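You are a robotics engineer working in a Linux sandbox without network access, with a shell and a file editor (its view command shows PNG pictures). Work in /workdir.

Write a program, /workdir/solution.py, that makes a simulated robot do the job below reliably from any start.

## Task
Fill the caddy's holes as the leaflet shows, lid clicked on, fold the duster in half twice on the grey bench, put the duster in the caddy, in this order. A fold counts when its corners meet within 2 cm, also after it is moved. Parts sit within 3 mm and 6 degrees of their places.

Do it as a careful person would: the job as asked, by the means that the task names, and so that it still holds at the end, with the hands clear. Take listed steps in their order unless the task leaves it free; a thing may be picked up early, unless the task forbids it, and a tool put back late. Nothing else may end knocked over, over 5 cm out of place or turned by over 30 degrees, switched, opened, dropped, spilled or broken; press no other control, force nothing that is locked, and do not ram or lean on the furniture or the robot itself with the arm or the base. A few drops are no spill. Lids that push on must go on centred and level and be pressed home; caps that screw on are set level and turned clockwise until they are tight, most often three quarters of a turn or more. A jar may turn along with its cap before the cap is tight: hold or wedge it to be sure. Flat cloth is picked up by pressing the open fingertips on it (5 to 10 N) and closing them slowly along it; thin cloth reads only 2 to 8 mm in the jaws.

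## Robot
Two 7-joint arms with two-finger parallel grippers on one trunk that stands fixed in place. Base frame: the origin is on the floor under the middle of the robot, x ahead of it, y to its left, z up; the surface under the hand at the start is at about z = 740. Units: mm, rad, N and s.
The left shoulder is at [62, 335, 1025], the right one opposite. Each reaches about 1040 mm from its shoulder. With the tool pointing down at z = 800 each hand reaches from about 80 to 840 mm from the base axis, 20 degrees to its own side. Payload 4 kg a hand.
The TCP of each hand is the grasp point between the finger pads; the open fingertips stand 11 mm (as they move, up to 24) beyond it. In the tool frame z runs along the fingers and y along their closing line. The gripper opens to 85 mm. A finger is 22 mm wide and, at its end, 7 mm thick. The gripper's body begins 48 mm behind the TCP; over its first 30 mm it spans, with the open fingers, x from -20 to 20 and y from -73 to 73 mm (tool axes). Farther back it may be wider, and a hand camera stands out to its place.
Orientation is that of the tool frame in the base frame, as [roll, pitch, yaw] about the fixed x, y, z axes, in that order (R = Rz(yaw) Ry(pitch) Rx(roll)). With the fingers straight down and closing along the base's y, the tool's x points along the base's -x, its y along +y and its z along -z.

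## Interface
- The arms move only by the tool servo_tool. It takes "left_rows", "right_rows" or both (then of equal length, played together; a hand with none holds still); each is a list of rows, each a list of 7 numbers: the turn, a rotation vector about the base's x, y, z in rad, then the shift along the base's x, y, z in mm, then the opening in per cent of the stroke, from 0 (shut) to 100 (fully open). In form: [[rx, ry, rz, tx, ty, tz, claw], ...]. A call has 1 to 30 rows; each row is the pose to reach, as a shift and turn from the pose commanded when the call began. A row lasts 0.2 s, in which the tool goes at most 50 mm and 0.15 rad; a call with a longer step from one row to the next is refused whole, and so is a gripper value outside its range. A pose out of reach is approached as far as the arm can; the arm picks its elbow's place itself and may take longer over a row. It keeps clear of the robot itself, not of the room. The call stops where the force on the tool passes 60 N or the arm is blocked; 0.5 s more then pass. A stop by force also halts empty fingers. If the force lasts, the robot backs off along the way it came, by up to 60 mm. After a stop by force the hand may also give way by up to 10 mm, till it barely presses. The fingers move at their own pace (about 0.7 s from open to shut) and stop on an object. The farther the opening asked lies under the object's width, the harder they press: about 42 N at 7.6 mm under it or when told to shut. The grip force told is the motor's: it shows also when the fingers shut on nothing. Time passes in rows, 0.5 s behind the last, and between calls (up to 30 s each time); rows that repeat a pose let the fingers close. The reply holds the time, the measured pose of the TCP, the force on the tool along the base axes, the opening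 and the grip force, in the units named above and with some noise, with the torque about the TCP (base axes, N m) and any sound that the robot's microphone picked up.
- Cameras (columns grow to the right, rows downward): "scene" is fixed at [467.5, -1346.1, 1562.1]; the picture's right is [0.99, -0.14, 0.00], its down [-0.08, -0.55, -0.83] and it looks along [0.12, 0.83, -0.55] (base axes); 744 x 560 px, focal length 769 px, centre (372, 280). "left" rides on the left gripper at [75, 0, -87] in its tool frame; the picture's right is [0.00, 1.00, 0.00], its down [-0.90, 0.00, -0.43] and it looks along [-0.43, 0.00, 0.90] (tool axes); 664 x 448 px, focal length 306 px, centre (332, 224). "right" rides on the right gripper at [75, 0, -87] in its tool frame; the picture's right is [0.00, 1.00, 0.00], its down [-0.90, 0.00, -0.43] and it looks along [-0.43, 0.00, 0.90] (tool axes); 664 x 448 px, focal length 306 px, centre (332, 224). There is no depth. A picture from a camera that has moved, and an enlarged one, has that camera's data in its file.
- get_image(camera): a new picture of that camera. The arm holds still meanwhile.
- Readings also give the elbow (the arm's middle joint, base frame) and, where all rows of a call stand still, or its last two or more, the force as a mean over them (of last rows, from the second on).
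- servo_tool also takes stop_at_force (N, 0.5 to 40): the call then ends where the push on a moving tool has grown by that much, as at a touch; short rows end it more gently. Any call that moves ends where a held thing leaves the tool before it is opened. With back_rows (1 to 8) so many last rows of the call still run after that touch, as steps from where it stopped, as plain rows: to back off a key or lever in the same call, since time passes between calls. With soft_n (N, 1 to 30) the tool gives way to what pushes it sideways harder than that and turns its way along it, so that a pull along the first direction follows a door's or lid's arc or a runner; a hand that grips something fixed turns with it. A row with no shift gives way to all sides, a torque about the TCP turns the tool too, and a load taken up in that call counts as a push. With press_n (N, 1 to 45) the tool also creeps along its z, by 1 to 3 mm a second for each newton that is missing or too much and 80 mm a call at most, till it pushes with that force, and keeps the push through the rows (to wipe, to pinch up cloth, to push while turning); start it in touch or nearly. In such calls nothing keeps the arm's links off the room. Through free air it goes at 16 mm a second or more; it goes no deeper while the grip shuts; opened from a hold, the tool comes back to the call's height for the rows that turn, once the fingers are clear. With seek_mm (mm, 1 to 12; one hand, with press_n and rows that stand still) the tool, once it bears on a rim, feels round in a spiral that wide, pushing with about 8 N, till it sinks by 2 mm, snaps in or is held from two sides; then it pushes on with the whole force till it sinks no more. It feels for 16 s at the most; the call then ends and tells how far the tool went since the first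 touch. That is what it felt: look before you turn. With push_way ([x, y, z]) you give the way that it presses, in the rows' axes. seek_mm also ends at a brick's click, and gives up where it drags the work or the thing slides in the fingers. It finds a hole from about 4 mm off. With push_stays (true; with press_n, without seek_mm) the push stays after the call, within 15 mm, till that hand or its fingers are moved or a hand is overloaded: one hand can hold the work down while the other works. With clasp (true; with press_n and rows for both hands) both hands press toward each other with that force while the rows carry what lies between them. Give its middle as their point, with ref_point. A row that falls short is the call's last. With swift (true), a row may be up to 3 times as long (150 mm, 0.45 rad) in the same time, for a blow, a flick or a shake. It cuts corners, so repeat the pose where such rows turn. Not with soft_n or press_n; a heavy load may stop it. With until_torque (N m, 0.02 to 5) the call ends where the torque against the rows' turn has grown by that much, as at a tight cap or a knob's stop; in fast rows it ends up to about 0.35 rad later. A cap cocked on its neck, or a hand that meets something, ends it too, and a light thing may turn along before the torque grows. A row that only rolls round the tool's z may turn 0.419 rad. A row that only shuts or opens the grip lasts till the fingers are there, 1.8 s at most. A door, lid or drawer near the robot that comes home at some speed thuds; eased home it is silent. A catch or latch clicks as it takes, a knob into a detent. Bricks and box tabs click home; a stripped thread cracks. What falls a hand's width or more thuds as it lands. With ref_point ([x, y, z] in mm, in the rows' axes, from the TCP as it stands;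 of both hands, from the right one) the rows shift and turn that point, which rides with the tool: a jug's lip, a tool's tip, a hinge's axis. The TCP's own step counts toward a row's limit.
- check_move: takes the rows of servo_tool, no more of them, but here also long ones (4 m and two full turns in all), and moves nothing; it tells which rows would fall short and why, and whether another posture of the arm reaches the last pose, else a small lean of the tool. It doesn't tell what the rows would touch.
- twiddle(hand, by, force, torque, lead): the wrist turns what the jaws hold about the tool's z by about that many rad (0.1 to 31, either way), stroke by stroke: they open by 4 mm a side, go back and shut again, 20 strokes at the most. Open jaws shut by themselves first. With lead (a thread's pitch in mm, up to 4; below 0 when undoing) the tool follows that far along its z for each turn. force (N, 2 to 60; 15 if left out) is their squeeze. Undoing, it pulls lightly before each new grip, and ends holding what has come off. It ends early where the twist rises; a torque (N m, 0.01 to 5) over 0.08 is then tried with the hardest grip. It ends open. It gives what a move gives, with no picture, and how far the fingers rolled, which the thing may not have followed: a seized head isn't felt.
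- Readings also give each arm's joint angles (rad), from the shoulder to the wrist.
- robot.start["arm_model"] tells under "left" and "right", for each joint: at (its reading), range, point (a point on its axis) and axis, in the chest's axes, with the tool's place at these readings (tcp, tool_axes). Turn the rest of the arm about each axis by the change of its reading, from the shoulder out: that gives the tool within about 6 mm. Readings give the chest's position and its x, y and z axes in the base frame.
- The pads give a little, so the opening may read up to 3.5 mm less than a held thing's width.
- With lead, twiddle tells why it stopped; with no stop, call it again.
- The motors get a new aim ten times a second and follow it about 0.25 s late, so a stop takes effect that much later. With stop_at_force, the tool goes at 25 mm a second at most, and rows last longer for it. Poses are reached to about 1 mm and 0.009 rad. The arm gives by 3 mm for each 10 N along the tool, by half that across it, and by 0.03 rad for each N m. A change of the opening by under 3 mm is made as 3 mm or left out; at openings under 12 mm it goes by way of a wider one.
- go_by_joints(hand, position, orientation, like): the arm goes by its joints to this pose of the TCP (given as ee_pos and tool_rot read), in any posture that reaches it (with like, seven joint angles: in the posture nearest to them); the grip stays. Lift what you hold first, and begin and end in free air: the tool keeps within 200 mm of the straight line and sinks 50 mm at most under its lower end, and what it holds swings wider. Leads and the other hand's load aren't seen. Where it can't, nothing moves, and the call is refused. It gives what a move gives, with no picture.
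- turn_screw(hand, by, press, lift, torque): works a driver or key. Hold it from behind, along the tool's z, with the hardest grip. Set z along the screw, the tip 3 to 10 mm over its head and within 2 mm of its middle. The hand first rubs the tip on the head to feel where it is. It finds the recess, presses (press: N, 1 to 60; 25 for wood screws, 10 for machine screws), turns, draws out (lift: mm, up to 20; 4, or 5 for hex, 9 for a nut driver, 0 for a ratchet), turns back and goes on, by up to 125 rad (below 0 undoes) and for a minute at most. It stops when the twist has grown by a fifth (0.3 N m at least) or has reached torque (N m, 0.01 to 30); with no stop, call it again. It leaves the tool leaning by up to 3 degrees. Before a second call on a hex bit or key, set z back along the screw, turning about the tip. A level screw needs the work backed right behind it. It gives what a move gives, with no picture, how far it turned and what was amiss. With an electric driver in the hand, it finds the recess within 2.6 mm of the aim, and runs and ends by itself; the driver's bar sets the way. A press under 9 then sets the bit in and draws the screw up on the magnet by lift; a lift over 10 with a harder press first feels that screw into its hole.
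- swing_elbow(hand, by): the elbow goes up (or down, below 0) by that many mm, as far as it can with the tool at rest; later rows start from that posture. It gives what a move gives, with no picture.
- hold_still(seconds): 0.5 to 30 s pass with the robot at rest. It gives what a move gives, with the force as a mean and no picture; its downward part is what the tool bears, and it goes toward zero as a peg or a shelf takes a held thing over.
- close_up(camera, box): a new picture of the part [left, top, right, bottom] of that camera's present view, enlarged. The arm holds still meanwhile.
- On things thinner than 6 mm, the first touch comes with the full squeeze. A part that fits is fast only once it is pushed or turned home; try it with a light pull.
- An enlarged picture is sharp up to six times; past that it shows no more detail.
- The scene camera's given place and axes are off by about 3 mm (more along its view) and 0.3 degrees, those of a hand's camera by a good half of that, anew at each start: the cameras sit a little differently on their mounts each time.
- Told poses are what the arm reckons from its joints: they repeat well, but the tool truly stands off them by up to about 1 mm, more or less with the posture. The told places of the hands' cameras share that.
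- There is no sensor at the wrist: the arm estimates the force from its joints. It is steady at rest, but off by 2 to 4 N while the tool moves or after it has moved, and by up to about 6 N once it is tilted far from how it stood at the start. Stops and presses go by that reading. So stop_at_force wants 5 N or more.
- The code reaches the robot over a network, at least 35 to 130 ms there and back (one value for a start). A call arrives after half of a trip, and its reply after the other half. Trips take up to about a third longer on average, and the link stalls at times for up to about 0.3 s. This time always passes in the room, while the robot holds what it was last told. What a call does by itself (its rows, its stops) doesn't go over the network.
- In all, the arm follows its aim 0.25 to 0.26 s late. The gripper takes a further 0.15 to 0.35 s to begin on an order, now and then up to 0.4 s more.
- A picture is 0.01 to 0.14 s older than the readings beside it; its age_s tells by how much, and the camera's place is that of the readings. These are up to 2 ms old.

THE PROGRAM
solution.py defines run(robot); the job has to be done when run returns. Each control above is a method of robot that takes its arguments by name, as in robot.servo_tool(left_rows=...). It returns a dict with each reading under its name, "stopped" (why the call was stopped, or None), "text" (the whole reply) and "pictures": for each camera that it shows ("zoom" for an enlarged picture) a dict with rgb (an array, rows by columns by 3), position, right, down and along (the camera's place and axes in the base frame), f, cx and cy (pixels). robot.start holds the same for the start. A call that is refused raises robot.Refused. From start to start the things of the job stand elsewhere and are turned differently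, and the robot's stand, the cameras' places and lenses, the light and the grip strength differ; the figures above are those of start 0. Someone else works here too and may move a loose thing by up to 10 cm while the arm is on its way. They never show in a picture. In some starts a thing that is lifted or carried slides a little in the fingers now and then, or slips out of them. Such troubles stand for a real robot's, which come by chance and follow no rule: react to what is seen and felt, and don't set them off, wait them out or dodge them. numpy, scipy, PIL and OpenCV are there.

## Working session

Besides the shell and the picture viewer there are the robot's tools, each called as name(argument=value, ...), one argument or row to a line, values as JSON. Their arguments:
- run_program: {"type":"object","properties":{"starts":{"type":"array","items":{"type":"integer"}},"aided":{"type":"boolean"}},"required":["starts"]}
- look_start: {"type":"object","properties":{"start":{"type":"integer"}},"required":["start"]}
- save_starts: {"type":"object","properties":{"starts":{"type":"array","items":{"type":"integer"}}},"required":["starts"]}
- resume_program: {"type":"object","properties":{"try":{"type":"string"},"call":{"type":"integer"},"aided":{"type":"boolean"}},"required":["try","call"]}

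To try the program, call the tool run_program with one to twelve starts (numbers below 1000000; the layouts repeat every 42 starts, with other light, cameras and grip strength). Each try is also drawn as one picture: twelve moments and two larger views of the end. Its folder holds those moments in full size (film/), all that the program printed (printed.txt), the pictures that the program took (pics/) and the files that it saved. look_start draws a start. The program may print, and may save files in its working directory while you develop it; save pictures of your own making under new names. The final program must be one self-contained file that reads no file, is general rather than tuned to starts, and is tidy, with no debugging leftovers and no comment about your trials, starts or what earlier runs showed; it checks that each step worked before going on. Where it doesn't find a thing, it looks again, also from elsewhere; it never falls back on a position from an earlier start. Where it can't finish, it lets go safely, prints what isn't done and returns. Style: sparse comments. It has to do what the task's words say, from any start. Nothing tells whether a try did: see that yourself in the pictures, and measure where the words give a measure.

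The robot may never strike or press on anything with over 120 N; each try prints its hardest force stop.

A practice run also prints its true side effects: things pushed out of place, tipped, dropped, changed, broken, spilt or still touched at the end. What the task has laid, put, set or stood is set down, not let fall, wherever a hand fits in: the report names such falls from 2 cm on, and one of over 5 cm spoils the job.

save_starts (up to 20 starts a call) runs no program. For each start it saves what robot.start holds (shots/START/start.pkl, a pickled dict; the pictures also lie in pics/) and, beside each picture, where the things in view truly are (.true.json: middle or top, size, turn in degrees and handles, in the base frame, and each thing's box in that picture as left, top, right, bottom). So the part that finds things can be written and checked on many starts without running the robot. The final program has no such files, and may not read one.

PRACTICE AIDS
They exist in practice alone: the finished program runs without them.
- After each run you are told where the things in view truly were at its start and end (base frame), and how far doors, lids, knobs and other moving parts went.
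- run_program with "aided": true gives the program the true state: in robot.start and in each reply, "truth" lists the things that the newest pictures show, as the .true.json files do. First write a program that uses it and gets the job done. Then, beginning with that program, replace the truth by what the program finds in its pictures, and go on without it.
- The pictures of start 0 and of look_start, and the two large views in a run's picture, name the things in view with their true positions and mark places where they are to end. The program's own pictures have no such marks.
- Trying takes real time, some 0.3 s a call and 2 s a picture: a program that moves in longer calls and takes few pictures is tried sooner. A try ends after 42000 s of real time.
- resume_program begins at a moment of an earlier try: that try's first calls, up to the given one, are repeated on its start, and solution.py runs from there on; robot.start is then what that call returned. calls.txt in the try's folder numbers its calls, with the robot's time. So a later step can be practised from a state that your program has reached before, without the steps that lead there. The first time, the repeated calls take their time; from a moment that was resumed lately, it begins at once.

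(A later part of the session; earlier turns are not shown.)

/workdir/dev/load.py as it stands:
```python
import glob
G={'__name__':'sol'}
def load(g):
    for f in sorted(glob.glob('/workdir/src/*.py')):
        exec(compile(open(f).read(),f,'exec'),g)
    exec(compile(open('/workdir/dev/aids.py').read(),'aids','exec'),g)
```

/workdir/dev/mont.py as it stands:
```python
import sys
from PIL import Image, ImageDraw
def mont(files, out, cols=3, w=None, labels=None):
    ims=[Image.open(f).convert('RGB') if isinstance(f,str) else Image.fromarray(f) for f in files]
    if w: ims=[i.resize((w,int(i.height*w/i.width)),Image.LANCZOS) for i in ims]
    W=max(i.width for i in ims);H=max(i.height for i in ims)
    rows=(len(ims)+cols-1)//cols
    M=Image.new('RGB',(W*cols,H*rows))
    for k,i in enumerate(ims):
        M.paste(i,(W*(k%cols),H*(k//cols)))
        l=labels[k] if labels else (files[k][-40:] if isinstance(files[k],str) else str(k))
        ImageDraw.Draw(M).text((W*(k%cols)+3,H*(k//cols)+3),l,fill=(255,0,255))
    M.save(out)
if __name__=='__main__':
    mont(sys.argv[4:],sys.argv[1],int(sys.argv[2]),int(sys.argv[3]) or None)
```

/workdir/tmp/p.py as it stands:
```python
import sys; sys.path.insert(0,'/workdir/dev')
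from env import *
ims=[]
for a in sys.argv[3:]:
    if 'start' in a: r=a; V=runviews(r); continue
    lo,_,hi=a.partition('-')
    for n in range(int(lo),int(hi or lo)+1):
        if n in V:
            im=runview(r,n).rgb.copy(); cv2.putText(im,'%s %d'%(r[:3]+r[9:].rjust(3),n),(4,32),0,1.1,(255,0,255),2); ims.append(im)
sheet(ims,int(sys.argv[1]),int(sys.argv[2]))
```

```bash
cd /workdir && for s in 43 44 45 47 50 51 53 57 58 61 62 66; do echo "== $s"; grep -A1 "seated?" runs/079_start$s/notes.txt | grep -v "^--" | head -22 | cut -c1-150 | paste - - | sed -e 's/  */ /g' | cut -c1-190; done; cat dev/env.py; cat dev/aids.py
```

```text
== 43
[29 t53] seated? can (767.0, 0)	[30 t53] sight can [ 490.6 -156.8 -2.6] 0.38 [ 0.25 -0.43 0. ]
[55 t103] seated? lid (786.0, 0)	[56 t103] sight lid [ 490.2 -157.8 -2.6] 0.74 [-0.95 -0.04 0. ]
[73 t130] seated? stick (774.0, 0)	[74 t130] sight stick [ 432.3 -191.6 -2.6] 0.50 [-0.49 -0.56 0. ]
[91 t158] seated? bar (777.0, 0)	[92 t158] sight bar [ 389.4 -216.2 -2.6] 0.44 [ 0.42 0.6 -0. ]
[109 t190] seated? brush (788.0, 0)	[110 t190] sight brush [ 348.4 -240.8 -2.6] 0.32 [-0.33 -0.23 0. ]
[112 t194] seated? lid (786.0, 0)	[113 t194] sight lid [ 490. -157.7 -2.6] 0.77 [-1.58 0.11 0. ]
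[113 t194] seated? stick (774.0, 0)	[114 t194] sight stick [ 433.9 -191.9 -2.6] 0.42 [-0.12 -1.78 0. ]
[114 t194] seated? bar (777.0, 0)	[115 t194] sight bar [ 389.8 -216.4 -2.6] 0.51 [-0.35 -0.21 0.01]
[115 t194] seated? brush (788.0, 0)	[116 t194] sight brush [ 349.5 -241.7 -2.6] 0.41 [-0.25 -1.52 0. ]
== 44
[28 t46] seated? can (767.0, 0)	[29 t46] sight can [ 697.1 -227.3 -3.1] 0.42 [-1.1 -1.28 0. ]
[53 t83] seated? lid (786.0, 0)	[54 t83] sight lid [ 696.4 -226.8 -3.1] 0.67 [0.28 0.42 0. ]
[71 t113] seated? stick (774.0, 0)	[72 t113] sight stick [ 631.9 -228.6 -3.1] 0.81 [ 0.77 -0.11 0. ]
[89 t143] seated? bar (777.0, 0)	[90 t143] sight bar [ 580.5 -231.5 -3.1] 0.49 [ 0.36 -0.53 -0.02]
[108 t174] seated? brush (787.0, 0)	[109 t174] sight brush [ 533.3 -231.7 -3.1] 0.35 [0.67 1.02 0. ]
[113 t181] seated? lid (786.0, 0)	[114 t181] sight lid [ 680.7 -242.8 -3.1] 0.00 [-15. -15. 0.]
[114 t181] seated? stick (774.0, 0)	[115 t181] sight stick [ 616.9 -243.7 -3.1] 0.00 [-15. -15. 0.]
[115 t181] seated? bar (777.0, 0)	[116 t181] sight bar [ 565.9 -245.4 -3.9] 0.00 [-15. -15. -0.84]
[116 t181] seated? brush (787.0, 0)	[117 t181] sight brush [ 518.9 -246.9 -3.1] 0.00 [-15. -15. 0.]
[190 t336] seated? stick (774.0, 0)	[191 t336] sight stick [ 631.8 -230.1 -3.1] 0.57 [ 0.14 -0.18 0. ]
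[352 t601] seated? bar (777.0, 0)	[353 t601] sight bar [ 581.6 -230.2 -3.1] 0.50 [1.2 1.2 0. ]
== 45
[28 t50] seated? can (767.0, 0)	[29 t50] sight can [ 315.7 -307.5 -1.1] 0.40 [-0.7 0.04 0. ]
[55 t100] seated? lid (786.0, 0)	[56 t100] sight lid [ 317.3 -308.5 -1.1] 0.77 [0.07 0.7 0. ]
[73 t128] seated? stick (774.0, 0)	[74 t128] sight stick [ 346.5 -367.7 -1.1] 0.61 [ 0.18 -0.65 0. ]
[92 t161] seated? bar (777.0, 0)	[93 t161] sight bar [ 369.8 -412.4 -1.1] 0.60 [0.25 0.35 0. ]
[110 t192] seated? brush (788.0, 0)	[111 t192] sight brush [ 390.4 -454. -1.1] 0.33 [0.14 0.32 0. ]
[113 t194] seated? lid (786.0, 0)	[114 t194] sight lid [ 318.2 -308.4 -1.1] 0.79 [-0.98 1.02 0. ]
[114 t194] seated? stick (774.0, 0)	[115 t194] sight stick [ 347.1 -367.9 -1.1] 0.68 [-0.62 -1.01 0. ]
[115 t194] seated? bar (777.0, 0)	[116 t194] sight bar [ 370.3 -412.1 -1.2] 0.47 [-0.12 0.42 -0.06]
[116 t194] seated? brush (788.0, 0)	[117 t194] sight brush [ 391.1 -454.6 -1.1] 0.29 [-0.29 0.03 0. ]
== 47
[29 t47] seated? can (767.0, 0)	[30 t47] sight can [ 664. -439.2 2.8] 0.38 [-1.07 0.03 0. ]
[53 t82] seated? lid (786.0, 0)	[54 t82] sight lid [ 664.6 -439.6 2.8] 0.76 [-0.76 -0.39 0. ]
[71 t104] seated? stick (774.0, 0)	[72 t104] sight stick [ 601. -417.9 2.8] 0.53 [-0.73 0. 0. ]
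[89 t130] seated? bar (777.0, 0)	[90 t130] sight bar [ 554. -402.4 2.8] 0.55 [ 0.35 -0.88 0.01]
[107 t154] seated? brush (788.0, 0)	[108 t154] sight brush [ 508.4 -386.7 2.8] 0.38 [-0.18 -0.42 0. ]
[114 t163] seated? lid (786.0, 0)	[115 t163] sight lid [ 653.2 -455.4 2.8] 0.00 [-15. -15. 0.]
[115 t163] seated? stick (774.0, 0)	[116 t163] sight stick [ 590.6 -433.6 2.8] 0.00 [-15. -15. 0.]
[116 t163] seated? bar (777.0, 0)	[117 t163] sight bar [ 542.5 -416.8 2. ] 0.00 [-15. -15. -0.84]
[117 t163] seated? brush (788.0, 0)	[118 t163] sight brush [ 498.1 -401.3 2.8] 0.00 [-15. -15. 0.]
[444 t712] seated? stick (774.0, 0)	[445 t712] sight stick [ 597.6 -420.3 2.8] 0.56 [-4.44 -2.36 0. ]
[447 t716] seated? stick (774.0, 0)	[448 t716] sight stick [ 598.2 -419.8 2.8] 0.54 [ 0.07 -0.6 0. ]
== 50
[29 t48] seated? can (767.0, 0)	[30 t48] sight can [ 746. -261.8 -3.1] 0.74 [-0.69 -0.06 0. ]
[56 t93] seated? lid (786.0, 0)	[57 t93] sight lid [ 747.4 -261.5 -3.1] 0.73 [0.89 0.3 0. ]
[74 t116] seated? stick (774.0, 0)	[75 t116] sight stick [ 680.2 -261.6 -3.1] 0.49 [-0.21 0.04 0. ]
[92 t144] seated? bar (777.0, 0)	[93 t144] sight bar [ 630. -262.8 -3.1] 0.54 [-0.07 -0.6 0.01]
[220 t342] seated? lid (786.0, 0)	[221 t342] sight lid [ 732.4 -277.3 -3.1] 0.00 [-15. -15. 0.]
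[221 t342] seated? stick (774.0, 0)	[222 t342] sight stick [ 666.6 -277.5 -3.1] 0.00 [-15. -15. 0.]
[222 t342] seated? bar (777.0, 0)	[223 t342] sight bar [ 615.6 -277.8 -4. ] 0.00 [-15. -15. -0.84]
[284 t454] seated? stick (774.0, 0)	[285 t454] sight stick [ 680.3 -261.9 -3.1] 0.51 [-0.57 -0.04 0. ]
[307 t488] seated? bar (777.0, 0)	[308 t488] sight bar [ 630. -261.7 -3.1] 0.51 [ 0.18 -0.11 0.01]
[465 t781] seated? stick (774.0, 0)	[466 t781] sight stick [ 679. -277.1 3.1] 0.00 [-15. -15. 0.]
[466 t781] seated? bar (777.0, 0)	[467 t781] sight bar [ 628. -276.7 2.3] 0.00 [-15. -15. -0.84]
== 51
[28 t52] seated? can (767.0, 0)	[29 t52] sight can [ 364.8 -185. -1.5] 0.43 [ 0.52 -0.55 0. ]
[53 t96] seated? lid (786.0, 0)	[54 t96] sight lid [ 367.8 -184.3 -1.5] 0.78 [1.25 0.54 0. ]
[71 t123] seated? stick (774.0, 0)	[72 t123] sight stick [ 370.9 -251.4 -1.5] 0.54 [ 0.04 -0.67 0. ]
[89 t151] seated? bar (777.0, 0)	[90 t151] sight bar [ 373.6 -302. -1.5] 0.60 [ 0.11 0.56 -0.01]
[110 t203] seated? brush (788.0, 0)	[111 t203] sight brush [ 373.9 -349.4 -1.5] 0.43 [-1.13 -0.65 0. ]
[116 t218] seated? lid (786.0, 0)	[117 t218] sight lid [ 352.5 -200.7 -1.5] 0.00 [-15. -15. 0.]
[117 t218] seated? stick (774.0, 0)	[118 t218] sight stick [ 377.9 -276.7 -1.5] 0.07 [ 8.5 -25.5 0. ]
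[118 t218] seated? bar (777.0, 0)	[119 t218] sight bar [ 374.2 -301.8 -1.5] 0.58 [1.49 0.39 0.01]
[119 t218] seated? brush (788.0, 0)	[120 t218] sight brush [ 375.1 -348.4 -1.5] 0.38 [-0.55 0.66 0. ]
[202 t343] seated? stick (774.0, 0)	[203 t343] sight stick [ 371.2 -250.8 -1.5] 0.56 [ 0.28 -0.18 0. ]
[205 t345] seated? stick (774.0, 0)	[206 t345] sight stick [ 371.8 -250.1 -1.5] 0.75 [ 0.06 -0.44 0. ]
== 53
[39 t67] seated? can (767.0, 0)	[40 t67] sight can [ 635.7 -201.9 -2.6] 0.73 [ 1.45 -0.77 0. ]
[66 t110] seated? lid (786.0, 0)	[67 t110] sight lid [ 635. -200.9 -2.6] 0.71 [-0.96 -0.28 0. ]
[83 t136] seated? stick (774.0, 0)	[84 t136] sight stick [ 576.4 -232.8 -2.7] 0.72 [ 0.38 -0.49 0. ]
[102 t165] seated? bar (777.0, 0)	[103 t165] sight bar [ 532. -257. -2.7] 0.57 [ 0.21 -0.74 -0. ]
[120 t198] seated? brush (787.0, 0)	[121 t198] sight brush [ 489.8 -278.4 -2.7] 0.36 [-0.14 0.21 0. ]
[123 t203] seated? lid (786.0, 0)	[124 t203] sight lid [ 634.2 -201.1 -2.6] 0.78 [-1.42 -0.87 0. ]
[124 t203] seated? stick (774.0, 0)	[125 t203] sight stick [ 576.9 -232.9 -2.6] 0.48 [ 0.92 -0.71 0. ]
[125 t203] seated? bar (777.0, 0)	[126 t203] sight bar [ 532.2 -256.4 -2.7] 0.56 [ 1.09 0.15 -0.03]
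[126 t203] seated? brush (787.0, 0)	[127 t203] sight brush [ 489.7 -278.8 -2.6] 0.43 [-0.07 0.13 0. ]
== 57
[28 t54] seated? can (767.0, 0)	[29 t54] sight can [ 841.7 -322.5 1.9] 0.76 [ 1.27 -0.21 0. ]
[54 t96] seated? lid (786.0, 0)	[55 t96] sight lid [ 839. -321.7 1.9] 0.76 [-1.28 0.91 0. ]
[73 t130] seated? stick (774.0, 0)	[74 t130] sight stick [ 821.4 -259.5 1.9] 0.80 [ 0.53 -0.25 0. ]
[117 t202] seated? bar (777.0, 0)	[118 t202] sight bar [ 762.4 -169.3 2.1] 0.58 [-0.49 -0.21 0. ]
[135 t226] seated? brush (788.0, 0)	[136 t226] sight brush [ 741.6 -127.7 2.1] 0.38 [ 0.41 -0.46 0. ]
[140 t233] seated? lid (786.0, 0)	[141 t233] sight lid [ 801.5 -287.6 2.1] 0.00 [-15. -15. 0.]
[141 t233] seated? stick (774.0, 0)	[142 t233] sight stick [ 770.9 -228.8 2.1] 0.00 [-15. -15. 0.]
[142 t233] seated? bar (777.0, 0)	[143 t233] sight bar [ 747.1 -183.6 1.2] 0.00 [-15. -15. -0.84]
[143 t233] seated? brush (788.0, 0)	[144 t233] sight brush [ 725.3 -142. 2.1] 0.00 [-15. -15. 0.]
[360 t635] seated? bar (777.0, 0)	[361 t635] sight bar [ 761.9 -169.9 2.1] 0.54 [-1.65 -0.39 0. ]
[509 t918] seated? bar (777.0, 0)	[510 t918] sight bar [ 748.1 -185.9 1.2] 0.00 [-15. -15. -0.84]
== 58
[43 t72] seated? can (767.0, 0)	[44 t72] sight can [ 675.9 -510.7 1.5] 0.40 [0.65 0.28 0. ]
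[69 t120] seated? lid (786.0, 0)	[70 t120] sight lid [ 676. -510.8 1.5] 0.74 [-0.77 -1.27 0. ]
[88 t150] seated? stick (774.0, 0)	[89 t150] sight stick [ 678.9 -445.5 1.5] 0.59 [-0.35 -0.56 0. ]
[106 t181] seated? bar (777.0, 0)	[107 t181] sight bar [ 682.3 -395.3 1.5] 0.53 [ 0.21 -0.95 0.01]
[124 t210] seated? brush (787.0, 0)	[125 t210] sight brush [ 684.1 -347.6 1.5] 0.35 [0.02 0.37 0. ]
[129 t218] seated? lid (786.0, 0)	[130 t218] sight lid [ 661.5 -524.5 1.5] 0.00 [-15. -15. 0.]
[130 t218] seated? stick (774.0, 0)	[131 t218] sight stick [ 663.4 -460. 1.5] 0.00 [-15. -15. 0.]
[131 t218] seated? bar (777.0, 0)	[132 t218] sight bar [ 666.1 -409.1 0.7] 0.00 [-15. -15. -0.84]
[132 t218] seated? brush (787.0, 0)	[133 t218] sight brush [ 668.5 -362.1 1.5] 0.00 [-15. -15. 0.]
== 61
[29 t59] seated? can (767.0, 0)	[30 t59] sight can [ 545.1 -638.7 0.8] 0.41 [-0.75 -0.45 0. ]
== 62
[41 t74] seated? can (767.0, 0)	[42 t74] sight can [ 539.9 -340. -0.2] 0.39 [-0.78 0.3 0. ]
[100 t170] seated? stick (774.0, 0)	[101 t170] sight stick [ 604.2 -354.8 -0.2] 0.59 [-0.37 0.18 0. ]
[118 t196] seated? bar (777.0, 0)	[119 t196] sight bar [ 654.1 -366. -0.2] 0.61 [0.42 0.11 0. ]
[136 t226] seated? brush (787.0, 0)	[137 t226] sight brush [ 698.8 -377.3 -0.2] 0.37 [ 0.27 -0.15 0. ]
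[139 t230] seated? stick (774.0, 0)	[140 t230] sight stick [ 605.1 -353.5 -0.2] 0.60 [ 0.53 -0.1 0. ]
[140 t230] seated? bar (777.0, 0)	[141 t230] sight bar [ 653.7 -365.7 -0.3] 0.48 [-0.42 -0.21 -0.02]
[141 t230] seated? brush (787.0, 0)	[142 t230] sight brush [ 700.1 -376.5 -0.2] 0.32 [0.32 0.04 0. ]
[169 t274] seated? stick (774.0, 0)	[170 t274] sight stick [ 604.8 -353.7 -0.2] 0.26 [ 0.18 -0.31 0. ]
[170 t274] seated? bar (777.0, 0)	[171 t274] sight bar [ 653.6 -365.3 -0.3] 0.48 [-0.67 0.07 -0.02]
[171 t274] seated? brush (787.0, 0)	[172 t274] sight brush [ 699.8 -376.1 -0.2] 0.32 [-0.14 0.39 0. ]
== 66
[28 t50] seated? can (767.0, 0)	[29 t50] sight can [ 545.8 -285.2 0.1] 0.40 [ 0.09 -0.11 0. ]
[84 t138] seated? lid (786.0, 0)	[85 t138] sight lid [ 545.4 -285.9 0.1] 0.73 [-0.39 1.02 0. ]
[103 t167] seated? stick (774.0, 0)	[104 t167] sight stick [ 611.4 -278.3 0.1] 0.65 [-0.01 -0.39 0. ]
[152 t252] seated? bar (777.0, 180)	[153 t252] sight bar [ 661.5 -271.9 0.1] 0.54 [-0.32 -0.28 0. ]
[170 t281] seated? brush (788.0, 0)	[171 t281] sight brush [ 708.3 -266.8 0.1] 0.39 [-0.18 -0.25 0. ]
[176 t294] seated? lid (786.0, 0)	[177 t294] sight lid [ 545.3 -285.6 0.1] 0.69 [-0.46 2.44 0. ]
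[177 t294] seated? stick (774.0, 0)	[178 t294] sight stick [ 611.6 -278.6 0.1] 0.32 [ 1.37 -0.34 0. ]
[178 t294] seated? bar (777.0, 180)	[179 t294] sight bar [ 661.7 -271.4 0.1] 0.65 [0.77 1.14 0. ]
[179 t294] seated? brush (788.0, 0)	[180 t294] sight brush [ 709.2 -268.9 0.1] 0.48 [ 1.62 -1.66 0. ]
import sys,pickle,json,glob,os; sys.path.insert(0,'/workdir/dev')
import load; load.load(globals())
from mont import mont
from PIL import Image
def mkview(d):
    v=View.__new__(View); v.__dict__.update(d); return v
def fileview(png):
    d=json.load(open(png[:-4]+'.json')); d['rgb']=np.array(Image.open(png).convert('RGB')); return View(d)
def true_of(s):
    T={}
    for k in (s%42,s%42+42,s%42+84):
        for f in glob.glob(f'/workdir/shots/{k}/pics/*.true.json'):
            for t in json.load(open(f))['things']: T[t['name']]=t
    return T
def mkview(d,cast=None):
    return View(dict(rgb=d['rgb'],position=d['origin'],right=d['frame'][:,0],down=d['frame'][:,1],along=d['frame'][:,2],f=d['f'],cx=d['centre'][0]+.5,cy=d['centre'][1]+.5),cast)
def draw(im,v,shape,origins,axes,col=(0,255,0),k=1):
    p,t,seen=shape.outline(v,origins,axes)
    for q in v.project(p[0][seen[0]]):
        if abs(q).max()<5000: cv2.circle(im,tuple(np.round(((q+.5)*k-.5)*16).astype(int).tolist()),16,col,-1,cv2.LINE_AA,4)
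    return im
def runviews(run):
    out={}
    with open(f'/workdir/runs/{run}/views.pkl','rb') as f:
        while True:
            try: r=pickle.load(f)
            except EOFError: break
            out[r[0]]=r
    return out
def runfile(run,n):
    fs=sorted(f for f in glob.glob(f'/workdir/runs/{run}/pics/*.png') if not os.path.basename(f).startswith('000_'))
    fs.sort(key=lambda f:int(os.path.basename(f).split('_')[0]))
    ks=sorted(runviews(run)); return fs[len(fs)-len(ks)+ks.index(n)]
def runview(run,n):
    r=runviews(run)[n]; f=runfile(run,n)
    d=json.load(open(f[:-4]+'.json')); d['rgb']=np.array(Image.open(f).convert('RGB')); v=View(d,r[3])
    if r[2]: v.ride(*r[2])
    v.state=r[4]; v.cam=r[1]; v.hand=r[2]
    return v
def sheet(ims,cols,w=500,out='/workdir/tmp/a.png'):
    h=int(w*ims[0].shape[0]/ims[0].shape[1]); ims=[cv2.resize(np.ascontiguousarray(i),(w,h),interpolation=cv2.INTER_AREA) for i in ims]
    ims+= [0*ims[0]]*(-len(ims)%cols)
    Image.fromarray(np.vstack([np.hstack(ims[i:i+cols]) for i in range(0,len(ims),cols)])).save(out)
def layout(s):
    b,c,l,d,parts,box=pickle.load(open('/workdir/tmp/layouts.pkl','rb'))[s%42]
    p=Workplace(None); p.bench,p.caddy,p.leaflet=b,c,l; p.duster=d; p.start_parts=parts; p.box=box
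    p.parts={n:(at(out_of(c,HOLES[n]),CADDY_FLOOR),np.eye(3)) for n in HOLES}
    return p
def plan_im(p,polys=(),label=''):
    im=np.full((200,300,3),255,np.uint8); f=lambda q:np.c_[160-np.array(q)[:,1]/6.2,195-np.array(q)[:,0]/6.2].astype(np.int32)
    R=lambda fr,a,b,c=None:out_of(fr,[(a,b),(-a,b),(-a,-b if c is None else c),(a,-b if c is None else c)])
    cv2.polylines(im,[f(R(p.bench,360,620))],True,(0,0,0)); cv2.fillPoly(im,[f(R(p.caddy,113,155))],(200,150,90)); cv2.fillPoly(im,[f(R(p.caddy,113,-71,-155))],(130,60,30)); cv2.fillPoly(im,[f(R(p.leaflet,210,100))],(150,150,255))
    cv2.fillPoly(im,[f(p.box)],(240,220,0))
    for q in f(list(p.start_parts.values())): cv2.circle(im,tuple(q.tolist()),3,(0,0,200),-1)
    for h in HANDS: cv2.circle(im,tuple(f([SHOULDER[h]])[0].tolist()),int(712/6.2),(0,180,0))
    for q in polys: cv2.polylines(im,[f(q)],True,(255,0,0))
    cv2.putText(im,label,(2,12),0,0.45,(255,0,255)); return im
def looks(run,cams=('left',),r=260,mark=True):
    ims=[]
    for n,rec in sorted(runviews(run).items()):
        if rec[1] not in cams: continue
        v=runview(run,n); t=[t for t in v.state.get('truth') or [] if t['name']=='duster']
        if rec[1]=='scene':
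            h=v.rgb.shape[0]; im=cv2.resize(v.rgb[:,(v.rgb.shape[1]-h)//2:][:,:h],(520,520))
        else:
            y=v.yellow()
            if y.sum()<800 or v.origin[2]<1000 or v.f>345: continue
            c=v.on_level(np.argwhere(y).mean(0)[::-1],742) if not t else t[0]['centre']
            s=np.linspace(r,-r,520); P=at(c,742)+np.dstack([*np.meshgrid(s,s,indexing='ij'),np.zeros((520,520))])
            im=cv2.remap(v.rgb,v.project(P).astype(np.float32),None,cv2.INTER_CUBIC)
            if t and mark:
                for i,k in enumerate(t[0]['own_corners']):
                    q=v.on_level(v.project(np.array(k)),742); cv2.circle(im,(int(260-(q[1]-c[1])*260/r),int(260-(q[0]-c[0])*260/r)),4,[(255,0,0),(0,160,0),(0,0,255),(255,255,255)][i],-1)
        cv2.putText(im,'%s %d'%(run,n),(4,22),0,0.7,(255,0,255),2); ims.append(im)
    return ims
import time as _time, pickle as _pickle
np.set_printoptions(precision=1,suppress=True,linewidth=200)
def truth(rig,name):
    for t in rig.state.get('truth') or []:
        if t['name']==name: return t
def corners(rig):
    t=truth(rig,'duster')
    return None if t is None else np.array(t['own_corners'])
def zoom_scene(rig,p,r=250):
    v=View(rig.robot.start['pictures']['scene']) if 'scene' in rig.robot.start['pictures'] else View(_pickle.load(open('/workdir/shots/%d/start.pkl'%(startno()%42),'rb'))['pictures']['scene'])
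    rig._sv=v
    c=v.project(p); s=r*v.f/norm(p-v.origin)
    return rig.look('scene',[max(0,c[0]-s*1.33),max(0,c[1]-s),min(744,c[0]+s*1.33),min(560,c[1]+s)])
def show(rig,tag):
    t=truth(rig,'duster')
    print(tag,'t=%.0f'%rig.state['clock'],'real %.0f'%(_time.time()-_T0),'w',rig.width('left'),rig.width('right'),None if t is None else (np.array(t['own_corners']).astype(int).tolist(),t['lies_open'],{k:v for k,v in t.items() if k not in('name','centre','corners','own_corners','lies_open','box')}),rig.state['stopped'] or '')
_T0=_time.time()
_RIG=[None]
def note(*a):
    r=_RIG[0]
    s=' '.join(('%.2f'%x if isinstance(x,float) else np.array2string(x,precision=2 if abs(x).max()<20 else 1) if isinstance(x,np.ndarray) and x.size else str(x)) for x in a).replace('\n','')
    if r is None: print(s); return
    with open('notes.txt','a') as f: f.write('[%d t%.0f] %s\n'%(getattr(r,'_n',0),r.state.get('clock',0),s))
_STD=('clock','left_','right_','chest','left joints','right joints','taken')
_call0=Rig.call
def _call(self,name,**a):
    _RIG[0]=self; self._n=getattr(self,'_n',0)+1; t0=_time.time()
    try: r=_call0(self,name,**a)
    except Exception as e:
        note('REFUSED',name,str(e.__cause__)[:300]); raise
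    extra=' | '.join(l for l in r['text'].split('\n') if not l.startswith(_STD) and 'times; it has' not in l and not (l.startswith('hardest press') and l==getattr(self,'_hp',None)))
    for l in r['text'].split('\n'):
        if l.startswith('hardest press'): self._hp=l
    hs=[h for h in HANDS if h+'_rows' in a or a.get('hand')==h]
    with open('trace.txt','a') as f:
        f.write('%d t%.1f (%.0fs) %s %s '%(self._n,self.state['clock'],_time.time()-_T0,name,{k:(len(v) if k.endswith('_rows') and isinstance(v,list) else v) for k,v in a.items()}))
        for h in hs:
            hd,ln=split_axes(self.axes(h)); f.write('%s %s hd%.0f lean%s w%.1f F%s J%s '%(h[0],self.pos(h),math.degrees(hd),np.round(np.degrees(ln)),self.width(h),self.force(h),np.array(self.state[h+'_joint angles'])))
        t=truth(self,'duster')
        if t and hs: f.write(' C%s'%np.array(t['own_corners']).astype(int).tolist())
        f.write(' '+extra+'\n')
    if extra and 'changed by as much as was asked' not in extra and not (extra.startswith('stops so far') and '|' not in extra): note('  >>',extra[:260])
    if 'camera' in a:
        c=a['camera']
        with open('views.pkl','ab') as f: _pickle.dump((self._n,c,(self.pos(c),self.axes(c),self.width(c),self.mount[c]) if c in HANDS else None,self.cast.get(c),{k:v for k,v in self.state.items() if k not in('pictures','text','arm_model')}),f)
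    return r
Rig.call=_call
def checkpoint(place,tag,extra=None):
    r=place.rig
    _pickle.dump(dict(n=r._n,extra=extra,sig=np.r_[r.pos('left'),r.pos('right'),r.state['clock']],lens={h:__import__('types').SimpleNamespace(size=v.size,f=v.f,centre=v.centre) for h,v in r.lens.items()},claw=r.claw,mount=r.mount,cast=r.cast,place={k:v for k,v in place.__dict__.items() if k!='rig'}),open('cp_%s.pkl'%tag,'wb'))
    note('CHECKPOINT',tag)
TN={'can':'blue polish can','lid':'can lid','stick':'white lime stick','bar':'red rouge bar','brush':'dabbing brush'}
def true_hold(rig,hand,name,origin,axes):
    t=truth(rig,TN[name])
    if not t: return ''
    d=np.array(t['centre'])-origin-SIZES[name][1]/2*axes[:,2]
    return 'TRUE(tool) %s tilt %s pitch %.1f'%(rig.axes(hand).T@d,t['tilt'],rig.axes(hand)[2,0])
def restore(robot):
    import glob
    for f in sorted(glob.glob('/workdir/runs/*/cp_*.pkl'))[::-1]:
        d=_pickle.load(open(f,'rb'))
        if 'sig' in d and abs(np.array(d['sig'])-np.r_[robot.start['left_ee_pos'],robot.start['right_ee_pos'],robot.start['clock']]).max()<2.5:
            r=Rig(robot); r.claw,r.mount,r.cast,r.lens,r._n=d['claw'],d['mount'],d['cast'],d['lens'],d['n']
            p=Workplace(r); p.__dict__.update(d['place']); p.extra=d.get('extra'); _RIG[0]=r; note('restored',f); return p
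def cnote(c,tag):
    t=truth(c.rig,'duster'); k=np.array(t['own_corners'])
    note(tag,k.astype(int).tolist(),'sides',[int(norm(k[i]-k[i-1])) for i in range(4)],'open',t['lies_open'],'top',t['top_z'],'w',c.rig.width('left'),c.rig.width('right'))
def startno():
    import os,re
    return int(re.search(r'start(\d+)',os.getcwd()).group(1))

def tipinfo(rig,t):
    k=corners(rig); d=np.linalg.norm(k[:,:2]-t[:2],axis=1); j=int(d.argmin())
    return (j,int(d[j]))
def expno():
    n=int(open('/workdir/tmp/exp').read()); open('/workdir/tmp/exp','w').write(str(n+1)); return n
def true_gap(rig,folds):
    k=corners(rig); D=np.linalg.norm(k[:,None]-k,axis=2)
    return float(D.max() if folds==2 else min(max(D[0,1],D[2,3]),max(D[0,3],D[1,2])))
class Enough(Exception): pass
def dev_neat(d,outline,frame,size,verdict):
    rig=d.rig; d.count=getattr(d,'count',0)+1; tray=d.place.ground(frame)!=BENCH_Z
    if d.folds or verdict: checkpoint(d.place,'f%d_%d'%(d.folds+tray,d.count),{k:v for k,v in d.__dict__.items() if k in('middle','folds','open_side')})
    g=0
    if d.folds:
        g=true_gap(rig,d.folds); k=corners(rig)
        pts=[out_of(frame,(size/2-12)*(u,v)) for u in (-1,1) for v in (-1,1)]
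        pts.sort(key=lambda p:np.linalg.norm(k[:,:2]-p,axis=1).min())
        for p in pts[:3-d.folds] if g<70 else []:
            for h in HANDS: rig.peer(h,at(p,CLOTH_Z),55)
        for p in pts[:3-d.folds] if g<90 else []:
            h='left' if p[1]>0 else 'right'
            try:
                d.place.overlook(p,230,(),0.55*unit(frame[:2]-p)); rig.peer(h,at(p,CLOTH_Z),55); note('INSPECT',d.folds+tray,p,frame,size,g)
            except Failed as e: note('INSPECT failed',e)
    note('NEAT',d.folds+tray,size,float(outline.area/size.prod()),verdict,'gap',g)
    print('%d:%s'%(d.folds+tray,'%d'%g if d.folds else '%.2f'%(outline.area/CLOTH**2)),end=' ')
    if d.folds+tray<3 and (_time.time()-_T0>DEV_LIMIT+600*(d.folds>0 and g<20) ): raise Enough()
    if d.folds and g>=20 and getattr(d,'once',0): raise Enough()
    return verdict if d.folds==0 else g<20
DEV_LIMIT=3300
def dev_held(h):
    for hd in HANDS:
        if h.rig.claw[hd]<3: h.rig.peer(hd,h.tip(hd),50)
    cnote(h,'HELD %s %s'%(h.tip('left'),h.tip('right')))
def dev_trouble(d,t):
    note('TROUBLE',t); d.troubles=getattr(d,'troubles',[])+[(str(t),getattr(d,'count',0))]
    if len(d.troubles)>2 and len(set(d.troubles[-3:]))==1: raise Enough()
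def tz(rig,name):
    t=truth(rig,TN[name]); return t and (t['centre'][2],t.get('tilt'))
```

```bash
cd /workdir && sed -n '/^\[108 /,/^\[125 /p' runs/079_start44/notes.txt | cut -c1-200 | head -30; sed -n 109,118p runs/079_start44/trace.txt | cut -c1-260; python3 tmp/p.py 3 400 079_start44 111-117; cat src/a_motion.py
```

```text
[108 t174] seated? brush (787.0, 0)
[109 t174] sight brush [ 533.3 -231.7   -3.1] 0.35 [0.67 1.02 0.  ]
[111 t178] caddy [ 631.1 -427.2    0. ] 0.44
[113 t181] caddy [ 627.5 -341.9    3.2] 0.61
[113 t181] seated? lid (786.0, 0)
[114 t181] sight lid [ 680.7 -242.8   -3.1] 0.00 [-15. -15.   0.]
[114 t181] seated? stick (774.0, 0)
[115 t181] sight stick [ 616.9 -243.7   -3.1] 0.00 [-15. -15.   0.]
[115 t181] seated? bar (777.0, 0)
[116 t181] sight bar [ 565.9 -245.4   -3.9] 0.00 [-15.   -15.    -0.84]
[116 t181] seated? brush (787.0, 0)
[117 t181] sight brush [ 518.9 -246.9   -3.1] 0.00 [-15. -15.   0.]
[121 t188] spot lid False [ 646.4 -241.2    0. ] 0.22
[126 t201] spot lid False [773.1 366.5   0. ] 0.14
[130 t209] spot lid False [ 493.8 -476.5    0. ] 0.28
[134 t219] spot lid False [ 617.7 -250.2    0. ] 0.24
[139 t232] spot lid False [736.6 163.3   0. ] 0.28
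[143 t240] spot lid False [ 637.8 -210.1    0. ] 0.22
[143 t240] FAILED the lid was not found
[147 t246] spot stick False [ 628.2 -229.1    0. ] 0.48
[147 t246] spot stick True [ 642.  -238.6    1.1] 0.55
[147 t246] plan stick [ inf  inf  inf  inf  inf 10.2  inf  inf  inf  inf  inf  inf  inf 10.4  inf  inf  inf  inf  inf  inf  inf 10.2  inf  inf] right False
[151 t259] sight stick [ 634.6 -222.2    1.5] 0.31 [-7.39 16.44  0.4 ]
[155 t266] grip stick 26.00 40.70 [-1.14  0.78 -1.07]
[158 t274] slide stick -5.00 0.31 TRUE(tool) [-5.5  0.   0.4] tilt 0 pitch 0.0
[162 t280] plan stick [3.9 8.2 2.6 inf inf 8.  inf inf 3.9 8.2 2.8 inf inf 8.1 inf inf 3.9 8.2 2.9 inf inf 8.  inf inf] left False
[165 t291] sight stick [590.3   9.4  -2.5] 0.26 [10.32  9.4   0.08]
[165 t291] TROUBLE the stick is not where it was
[167 t293] sight stick [590.4   9.2  -2.5] 0.26 [10.39  9.23  0.08]
[169 t296] caddy [ 629.  -342.9    3.2] 0.58
109 t173.8 (224s) close_up {'camera': 'right', 'box': [200, 123, 464, 301]}  
110 t177.9 (227s) servo_tool {'right_rows': 16} r [ 635.4 -262.7  953.4] hd-81 lean[-2. 14.] w85.1 F[ 0.1  0.1 -1.5] J[-0.1  0.8 -0.2  1.1 -0.1  1.3 -1.4]  C[[802, 367, 741], [785, 285, 741], [783, 143, 741], [695, 224, 777]] 
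111 t177.9 (228s) get_image {'camera': 'right'}  
112 t180.6 (230s) servo_tool {'right_rows': 8} r [ 626.1 -434.7  908.6] hd-89 lean[  0. -26.] w85.1 F[ 1.1  1.1 -0.2] J[ 0.1  0.7  0.1  1.3  0.4  1.1 -1.8]  C[[802, 367, 741], [785, 285, 741], [783, 143, 741], [695, 224, 777]] 
113 t180.6 (231s) get_image {'camera': 'right'}  
114 t180.6 (232s) close_up {'camera': 'right', 'box': [128, 302, 344, 448]}  
115 t180.6 (233s) close_up {'camera': 'right', 'box': [216, 307, 425, 448]}  
116 t180.6 (234s) close_up {'camera': 'right', 'box': [281, 304, 493, 448]}  
117 t180.6 (235s) close_up {'camera': 'right', 'box': [343, 296, 567, 448]}  
118 t186.1 (237s) servo_tool {'right_rows': 16} r [564.7  -9.1 999.6] hd-18 lean[11. -3.] w85.1 F[ 1.1 -1.3 -0.6] J[ 0.5  0.7 -0.3  1.1  0.4  1.3 -1.1]  C[[802, 367, 741], [785, 285, 741], [783, 143, 741], [695, 224, 777]] 
import collections
import contextlib
import copy
import itertools
import math

import cv2
import numpy as np
from scipy import ndimage, optimize
from scipy.spatial.transform import Rotation

HANDS = ("left", "right")
OTHER = {"left": "right", "right": "left"}
SIDE = {"left": 1.0, "right": -1.0}
SHOULDER = {"left": np.array([60.0, 330.0, 1025.0]), "right": np.array([60.0, -330.0, 1025.0])}
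UPPER_ARM, FOREARM, WRIST_TO_TCP = 421.0, 314.5, 309.5
WRIST_REACH = 712.0
MAST_ROOM = 95.0
STROKE = 85.0
CAMERA_AT = np.array([75.0, 0.0, -87.3])
CAMERA_AXES = np.array([[0.0, 1.0, 0.0], [-0.9022, 0.0, -0.4313], [-0.4313, 0.0, 0.9022]]).T
BENCH_Z = 740.0
UP = np.array([0.0, 0.0, 1.0])


class Failed(Exception):
    """A step that did not work."""


def unit(v):
    v = np.asarray(v, float)
    return v / max(norm(v), 1e-9)


def norm(v):
    return math.hypot(*v)


def wrap(a, period=2 * math.pi):
    return (a + period / 2) % period - period / 2


def at(xy, z):
    return np.array([xy[0], xy[1], z], float)


def way(angle):
    return np.array([math.cos(angle), math.sin(angle)])


def bearing(v):
    return math.atan2(v[1], v[0])


def across(v):
    return np.array([-v[1], v[0]])


def turn(vector):
    return Rotation.from_rotvec(vector).as_matrix()


def tool_axes(heading, pitch=0.0):
    """Fingers down with the camera towards heading; pitch swings the fingertips that way."""
    c, s, cp, sp = math.cos(heading), math.sin(heading), math.cos(pitch), math.sin(pitch)
    return np.array([[c * cp, s, c * sp], [s * cp, -c, s * sp], [sp, 0.0, -cp]])


def leaning(heading, lean):
    """Like tool_axes, with the fingertips swung along the level vector lean by its length."""
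    return turn([lean[1], -lean[0], 0.0]) @ tool_axes(heading)


def split_axes(axes):
    """The heading and the lean of a tool orientation."""
    z = axes[:, 2]
    lean = unit(z[:2]) * math.atan2(norm(z[:2]), -z[2])
    return math.atan2(axes[1, 0] + axes[0, 1], axes[0, 0] - axes[1, 1]), lean


def wrist_of(hand, pos, axes):
    return np.asarray(pos) - WRIST_TO_TCP * axes[:, 2] - SHOULDER[hand]


def wrist_roll(hand, pos, axes, joints=None):
    """How far the camera is turned from pointing away from the shoulder."""
    spin, bend, roll = (plain_posture(hand, pos, axes) if joints is None else joints)[4:]
    rough = -SIDE[hand] * (roll + spin * max(math.cos(bend), 0))
    return rough + wrap(split_axes(axes)[0] - bearing(wrist_of(hand, pos, axes)) - rough)


def hinge(index, angle):
    """The turn of one joint: even joints roll about the link, odd ones bend it."""
    c, s = math.cos(angle), math.sin(angle)
    return np.array([[c, 0, s], [0, 1, 0], [-s, 0, c]] if index % 2 else [[c, -s, 0], [s, c, 0], [0, 0, 1]])


def senses(hand):
    return np.array([-SIDE[hand], 1, SIDE[hand], 1, SIDE[hand], 1, SIDE[hand]])


def chain(hand, joints):
    """The places and axes of an arm's joints, and the pose of its tool."""
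    frame, point, points, axes = np.eye(3), SHOULDER[hand], [], []
    for index, (sense, length) in enumerate(zip(senses(hand), (0, 0, UPPER_ARM, 0, FOREARM, 0, WRIST_TO_TCP))):
        points.append(point)
        axes.append(sense * frame[:, 2 - index % 2])
        frame = frame @ hinge(index, sense * joints[index])
        point = point + length * frame[:, 2]
    return np.array(points), np.array(axes), point, frame * [-1, -1, 1]


def rehearse(hand, joints, poses):
    """The postures that an arm takes on its way through these closely spaced poses."""
    postures = []
    for pos, axes in poses:
        for _ in range(2):
            points, hinges, tcp, tool = chain(hand, joints)
            jacobian = np.r_[np.cross(hinges, tcp - points).T / 1000, hinges.T]
            error = np.r_[(pos - tcp) / 1000, np.cross(tool.T, axes.T).sum(0) / 2]
            joints = joints + jacobian.T @ np.linalg.solve(jacobian @ jacobian.T + 1e-4 * np.eye(6), error)
        postures.append(joints)
    return postures


def ball_joint(frame):
    """The roll, bend and roll that make up a turn."""
    return bearing(frame[:, 2]), math.acos(max(-1, min(1, frame[2, 2]))), math.atan2(frame[2, 1], -frame[2, 0])


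def plain_posture(hand, pos, axes, swivel=0.0):
    """The joint angles for a pose with the elbow straight up, or swung outward by swivel."""
    wrist = wrist_of(hand, pos, axes)
    span, rise = norm(wrist), math.atan2(wrist[2], norm(wrist[:2]))
    lift, dip = (math.acos(max(-1, min(1, (a * a + span * span - b * b) / (2 * a * span))))
                 for a, b in ((UPPER_ARM, FOREARM), (FOREARM, UPPER_ARM)))
    shoulder = bearing(wrist), math.pi / 2 - rise - lift, 0
    upper = hinge(0, shoulder[0]) @ hinge(1, shoulder[1])
    if swivel:
        upper = turn(-SIDE[hand] * swivel * unit(wrist)) @ upper
        shoulder = ball_joint(upper)
    return senses(hand) * [*shoulder, lift + dip, *ball_joint((upper @ hinge(1, lift + dip)).T @ axes * [-1, -1, 1])]


def backhand_posture(hand, pos, axes, swivel):
    """Like plain_posture, with the wrist bent the other way."""
    return wrap(plain_posture(hand, pos, axes, swivel) * [1, 1, 1, 1, 1, -1, 1] + [0, 0, 0, 0, math.pi, 0, math.pi])


def joint_strain(joints):
    """Zero for an easy posture, one or more near the end of a joint's range or with a joint stretched straight."""
    swing, shoulder, twist, elbow, spin, bend, roll = joints
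    return max(0.0, 1 + max((0.51 - elbow) / 0.53, (elbow - 2.46) / 0.14, (0.2 - bend) / 0.25, (bend - 1.96) / 0.2,
                            (abs(roll) - 2.6) / 0.7, (max(abs(spin), abs(twist), abs(swing) + 0.6) - 2.5) / 0.8))


def strain(hand, pos, axes):
    wrist, joints = wrist_of(hand, pos, axes), plain_posture(hand, pos, axes)
    return max(joint_strain(joints), 1 + (norm(wrist) - WRIST_REACH) / 70, 1 + (170 - norm(wrist[:2])) / 60,
               1 + (0.06 - joints[1]) / 0.15, 1 + (MAST_ROOM - norm((wrist + SHOULDER[hand])[:2])) / 60)


def fingertip(width):
    """How far the fingertips stand beyond the TCP at this opening."""
    return math.sqrt(57.15 ** 2 - (width / 2 - 4.9) ** 2) - 32.4


def eased(count):
    t = np.arange(1, count + 1) / count
    return 0.5 * t + 0.25 * (1 - np.cos(math.pi * t))


class Rig:
    """The robot's arms and cameras, in absolute poses and millimetres of opening."""

    def __init__(self, robot):
        self.robot = robot
        self.state = dict(robot.start)
        self.claw = {hand: STROKE for hand in HANDS}
        self.mount = {hand: np.zeros(3) for hand in HANDS}
        self.cast = {}
        self.lens = {}
        self.sounds = ""

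    def call(self, name, **arguments):
        try:
            reply = getattr(self.robot, name)(**arguments)
        except self.robot.Refused as refusal:
            raise Failed(f"the robot refused {name}") from refusal
        self.state.update(reply)
        self.sounds += str(reply.get("heard", ""))
        return reply

    def pos(self, hand):
        return np.array(self.state[hand + "_ee_pos"], float)

    def axes(self, hand):
        return Rotation.from_euler("xyz", self.state[hand + "_tool_rot"]).as_matrix()

    def width(self, hand):
        return self.state[hand + "_width"]

    def force(self, hand):
        return np.array(self.state[hand + "_ft_force"], float)

    def joints(self, hand):
        return np.array(self.state[hand + "_joint angles"], float)

    def roll(self, hand):
        return wrist_roll(hand, self.pos(hand), self.axes(hand), self.joints(hand))

    def play(self, tracks, **options):
        """Runs lists of (position, axes, opening), one for each hand, at five a second."""
        count = len(next(iter(tracks.values())))
        origin = {hand: (self.pos(hand), self.axes(hand)) for hand in tracks}
        for first in range(0, count, 30):
            rows = {}
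            for hand, track in tracks.items():
                pos, axes = origin[hand]
                part = track[first:first + 30]
                rows[hand + "_rows"] = [
                    [*map(float, Rotation.from_matrix(r @ axes.T).as_rotvec()), *map(float, p - pos),
                     float(np.clip(100 * w / STROKE, 0, 100))] for p, r, w in part]
                origin[hand] = part[-1][:2]
                self.claw[hand] = part[-1][2]
            reply = self.call("servo_tool", **rows, **options)
            if reply["stopped"]:
                break
        return reply

    def leg(self, hand, start, goal, roll):
        """The straight way between two poses that keeps the wrist in range, and its length in rows."""
        heading, lean = split_axes(start[1])
        goal_heading, goal_lean = split_axes(goal[1])
        swing = wrap(bearing(wrist_of(hand, *goal)) - bearing(wrist_of(hand, *start)))
        rough = wrist_roll(hand, *goal) - roll + swing
        spin = wrap(goal_heading - heading)
        if abs(spin) > 0.15:
            spin = rough + wrap(spin - rough)

        def pose(t):
            return start[0] + t * (goal[0] - start[0]), leaning(heading + t * spin, lean + t * (goal_lean - lean))
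        return pose, norm(goal[0] - start[0]), abs(spin) + norm(goal_lean - lean)

    def legs(self, hand, goals):
        start, roll = (self.pos(hand), self.axes(hand)), self.roll(hand)
        for pos, axes in goals:
            goal = start[0] if pos is None else np.asarray(pos, float), start[1] if axes is None else axes
            yield self.leg(hand, start, goal, roll)
            start, roll = goal, wrist_roll(hand, *goal) if axes is not None else roll

    def poses_along(self, hand, goals):
        return [pose(t) for pose, length, angle in self.legs(hand, goals)
                for t in np.linspace(0, 1, 2 + int(length / 20 + angle / 0.2))]

    def follow(self, routes, claws=None, speed=185.0, **options):
        """Takes the hands together through their lists of (position, axes); None keeps what a hand has."""
        tracks = {hand: [] for hand in routes}
        claws = {**self.claw, **{hand: w for hand, w in (claws or {}).items() if w is not None}}
        for legs in zip(*(self.legs(hand, goals) for hand, goals in routes.items())):
            count = max(math.ceil(max(length / (0.2 * speed), angle / 0.112, 1)) for _, length, angle in legs)
            for hand, (pose, _, _) in zip(routes, legs):
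                tracks[hand] += [(*pose(t), claws[hand]) for t in eased(count)]
        return self.play(tracks, **options)

    def move(self, hand, pos=None, axes=None, claw=None, **options):
        return self.follow({hand: [(pos, axes)]}, {hand: claw}, **options)

    def shift(self, hand, by, **options):
        return self.move(hand, self.pos(hand) + by, **options)

    def jaws(self, openings, rows=1, **options):
        """Takes the jaws of each hand to an opening, evenly over so many rows."""
        tracks = {hand: [(self.pos(hand), self.axes(hand), w)
                         for w in np.linspace(self.claw[hand], goal, rows + 1)[1:]]
                  for hand, goal in openings.items()}
        return self.play({hand: track + track[-1:] * 2 for hand, track in tracks.items()}, **options)

    def look(self, camera, box=None):
        if box is None:
            picture = self.call("get_image", camera=camera)["pictures"][camera]
        else:
            picture = self.call("close_up", camera=camera, box=[int(b) for b in box])["pictures"]["zoom"]
        return self.view_of(camera, picture)

    def peer(self, hand, point, radius):
        """An enlarged picture from a hand of what lies round a point."""
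        local = CAMERA_AXES.T @ (self.axes(hand).T @ (point - self.pos(hand)) - CAMERA_AT)
        lens = self.lens[hand]
        half = np.minimum(lens.size / lens.size[1] * max(radius * lens.f / local[2], 40), lens.size / 2)
        middle = np.clip(lens.f * local[:2] / local[2] + lens.centre, half, lens.size - half)
        return self.look(hand, [*(middle - half), *(middle + half)])

    def unwind(self, hand, pos, axes, posture=None):
        """Goes to a pose by the joints, into a posture or else with the elbow up."""
        posture = plain_posture(hand, pos, axes) if posture is None else posture
        self.call("go_by_joints", hand=hand, position=[float(p) for p in pos], like=posture.tolist(),
                  orientation=[float(a) for a in Rotation.from_matrix(axes).as_euler("xyz")])

    def is_at(self, hand, pos, axes, within=6.0):
        return norm(self.pos(hand) - pos) < within and Rotation.from_matrix(self.axes(hand) @ axes.T).magnitude() < 0.05

    def view_of(self, camera, picture):
        view = View(picture, self.cast.get(camera))
        if camera in HANDS:
            view.ride(self.pos(camera), self.axes(camera), self.width(camera), self.mount[camera])
            self.lens.setdefault(camera, view)
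        return view
```

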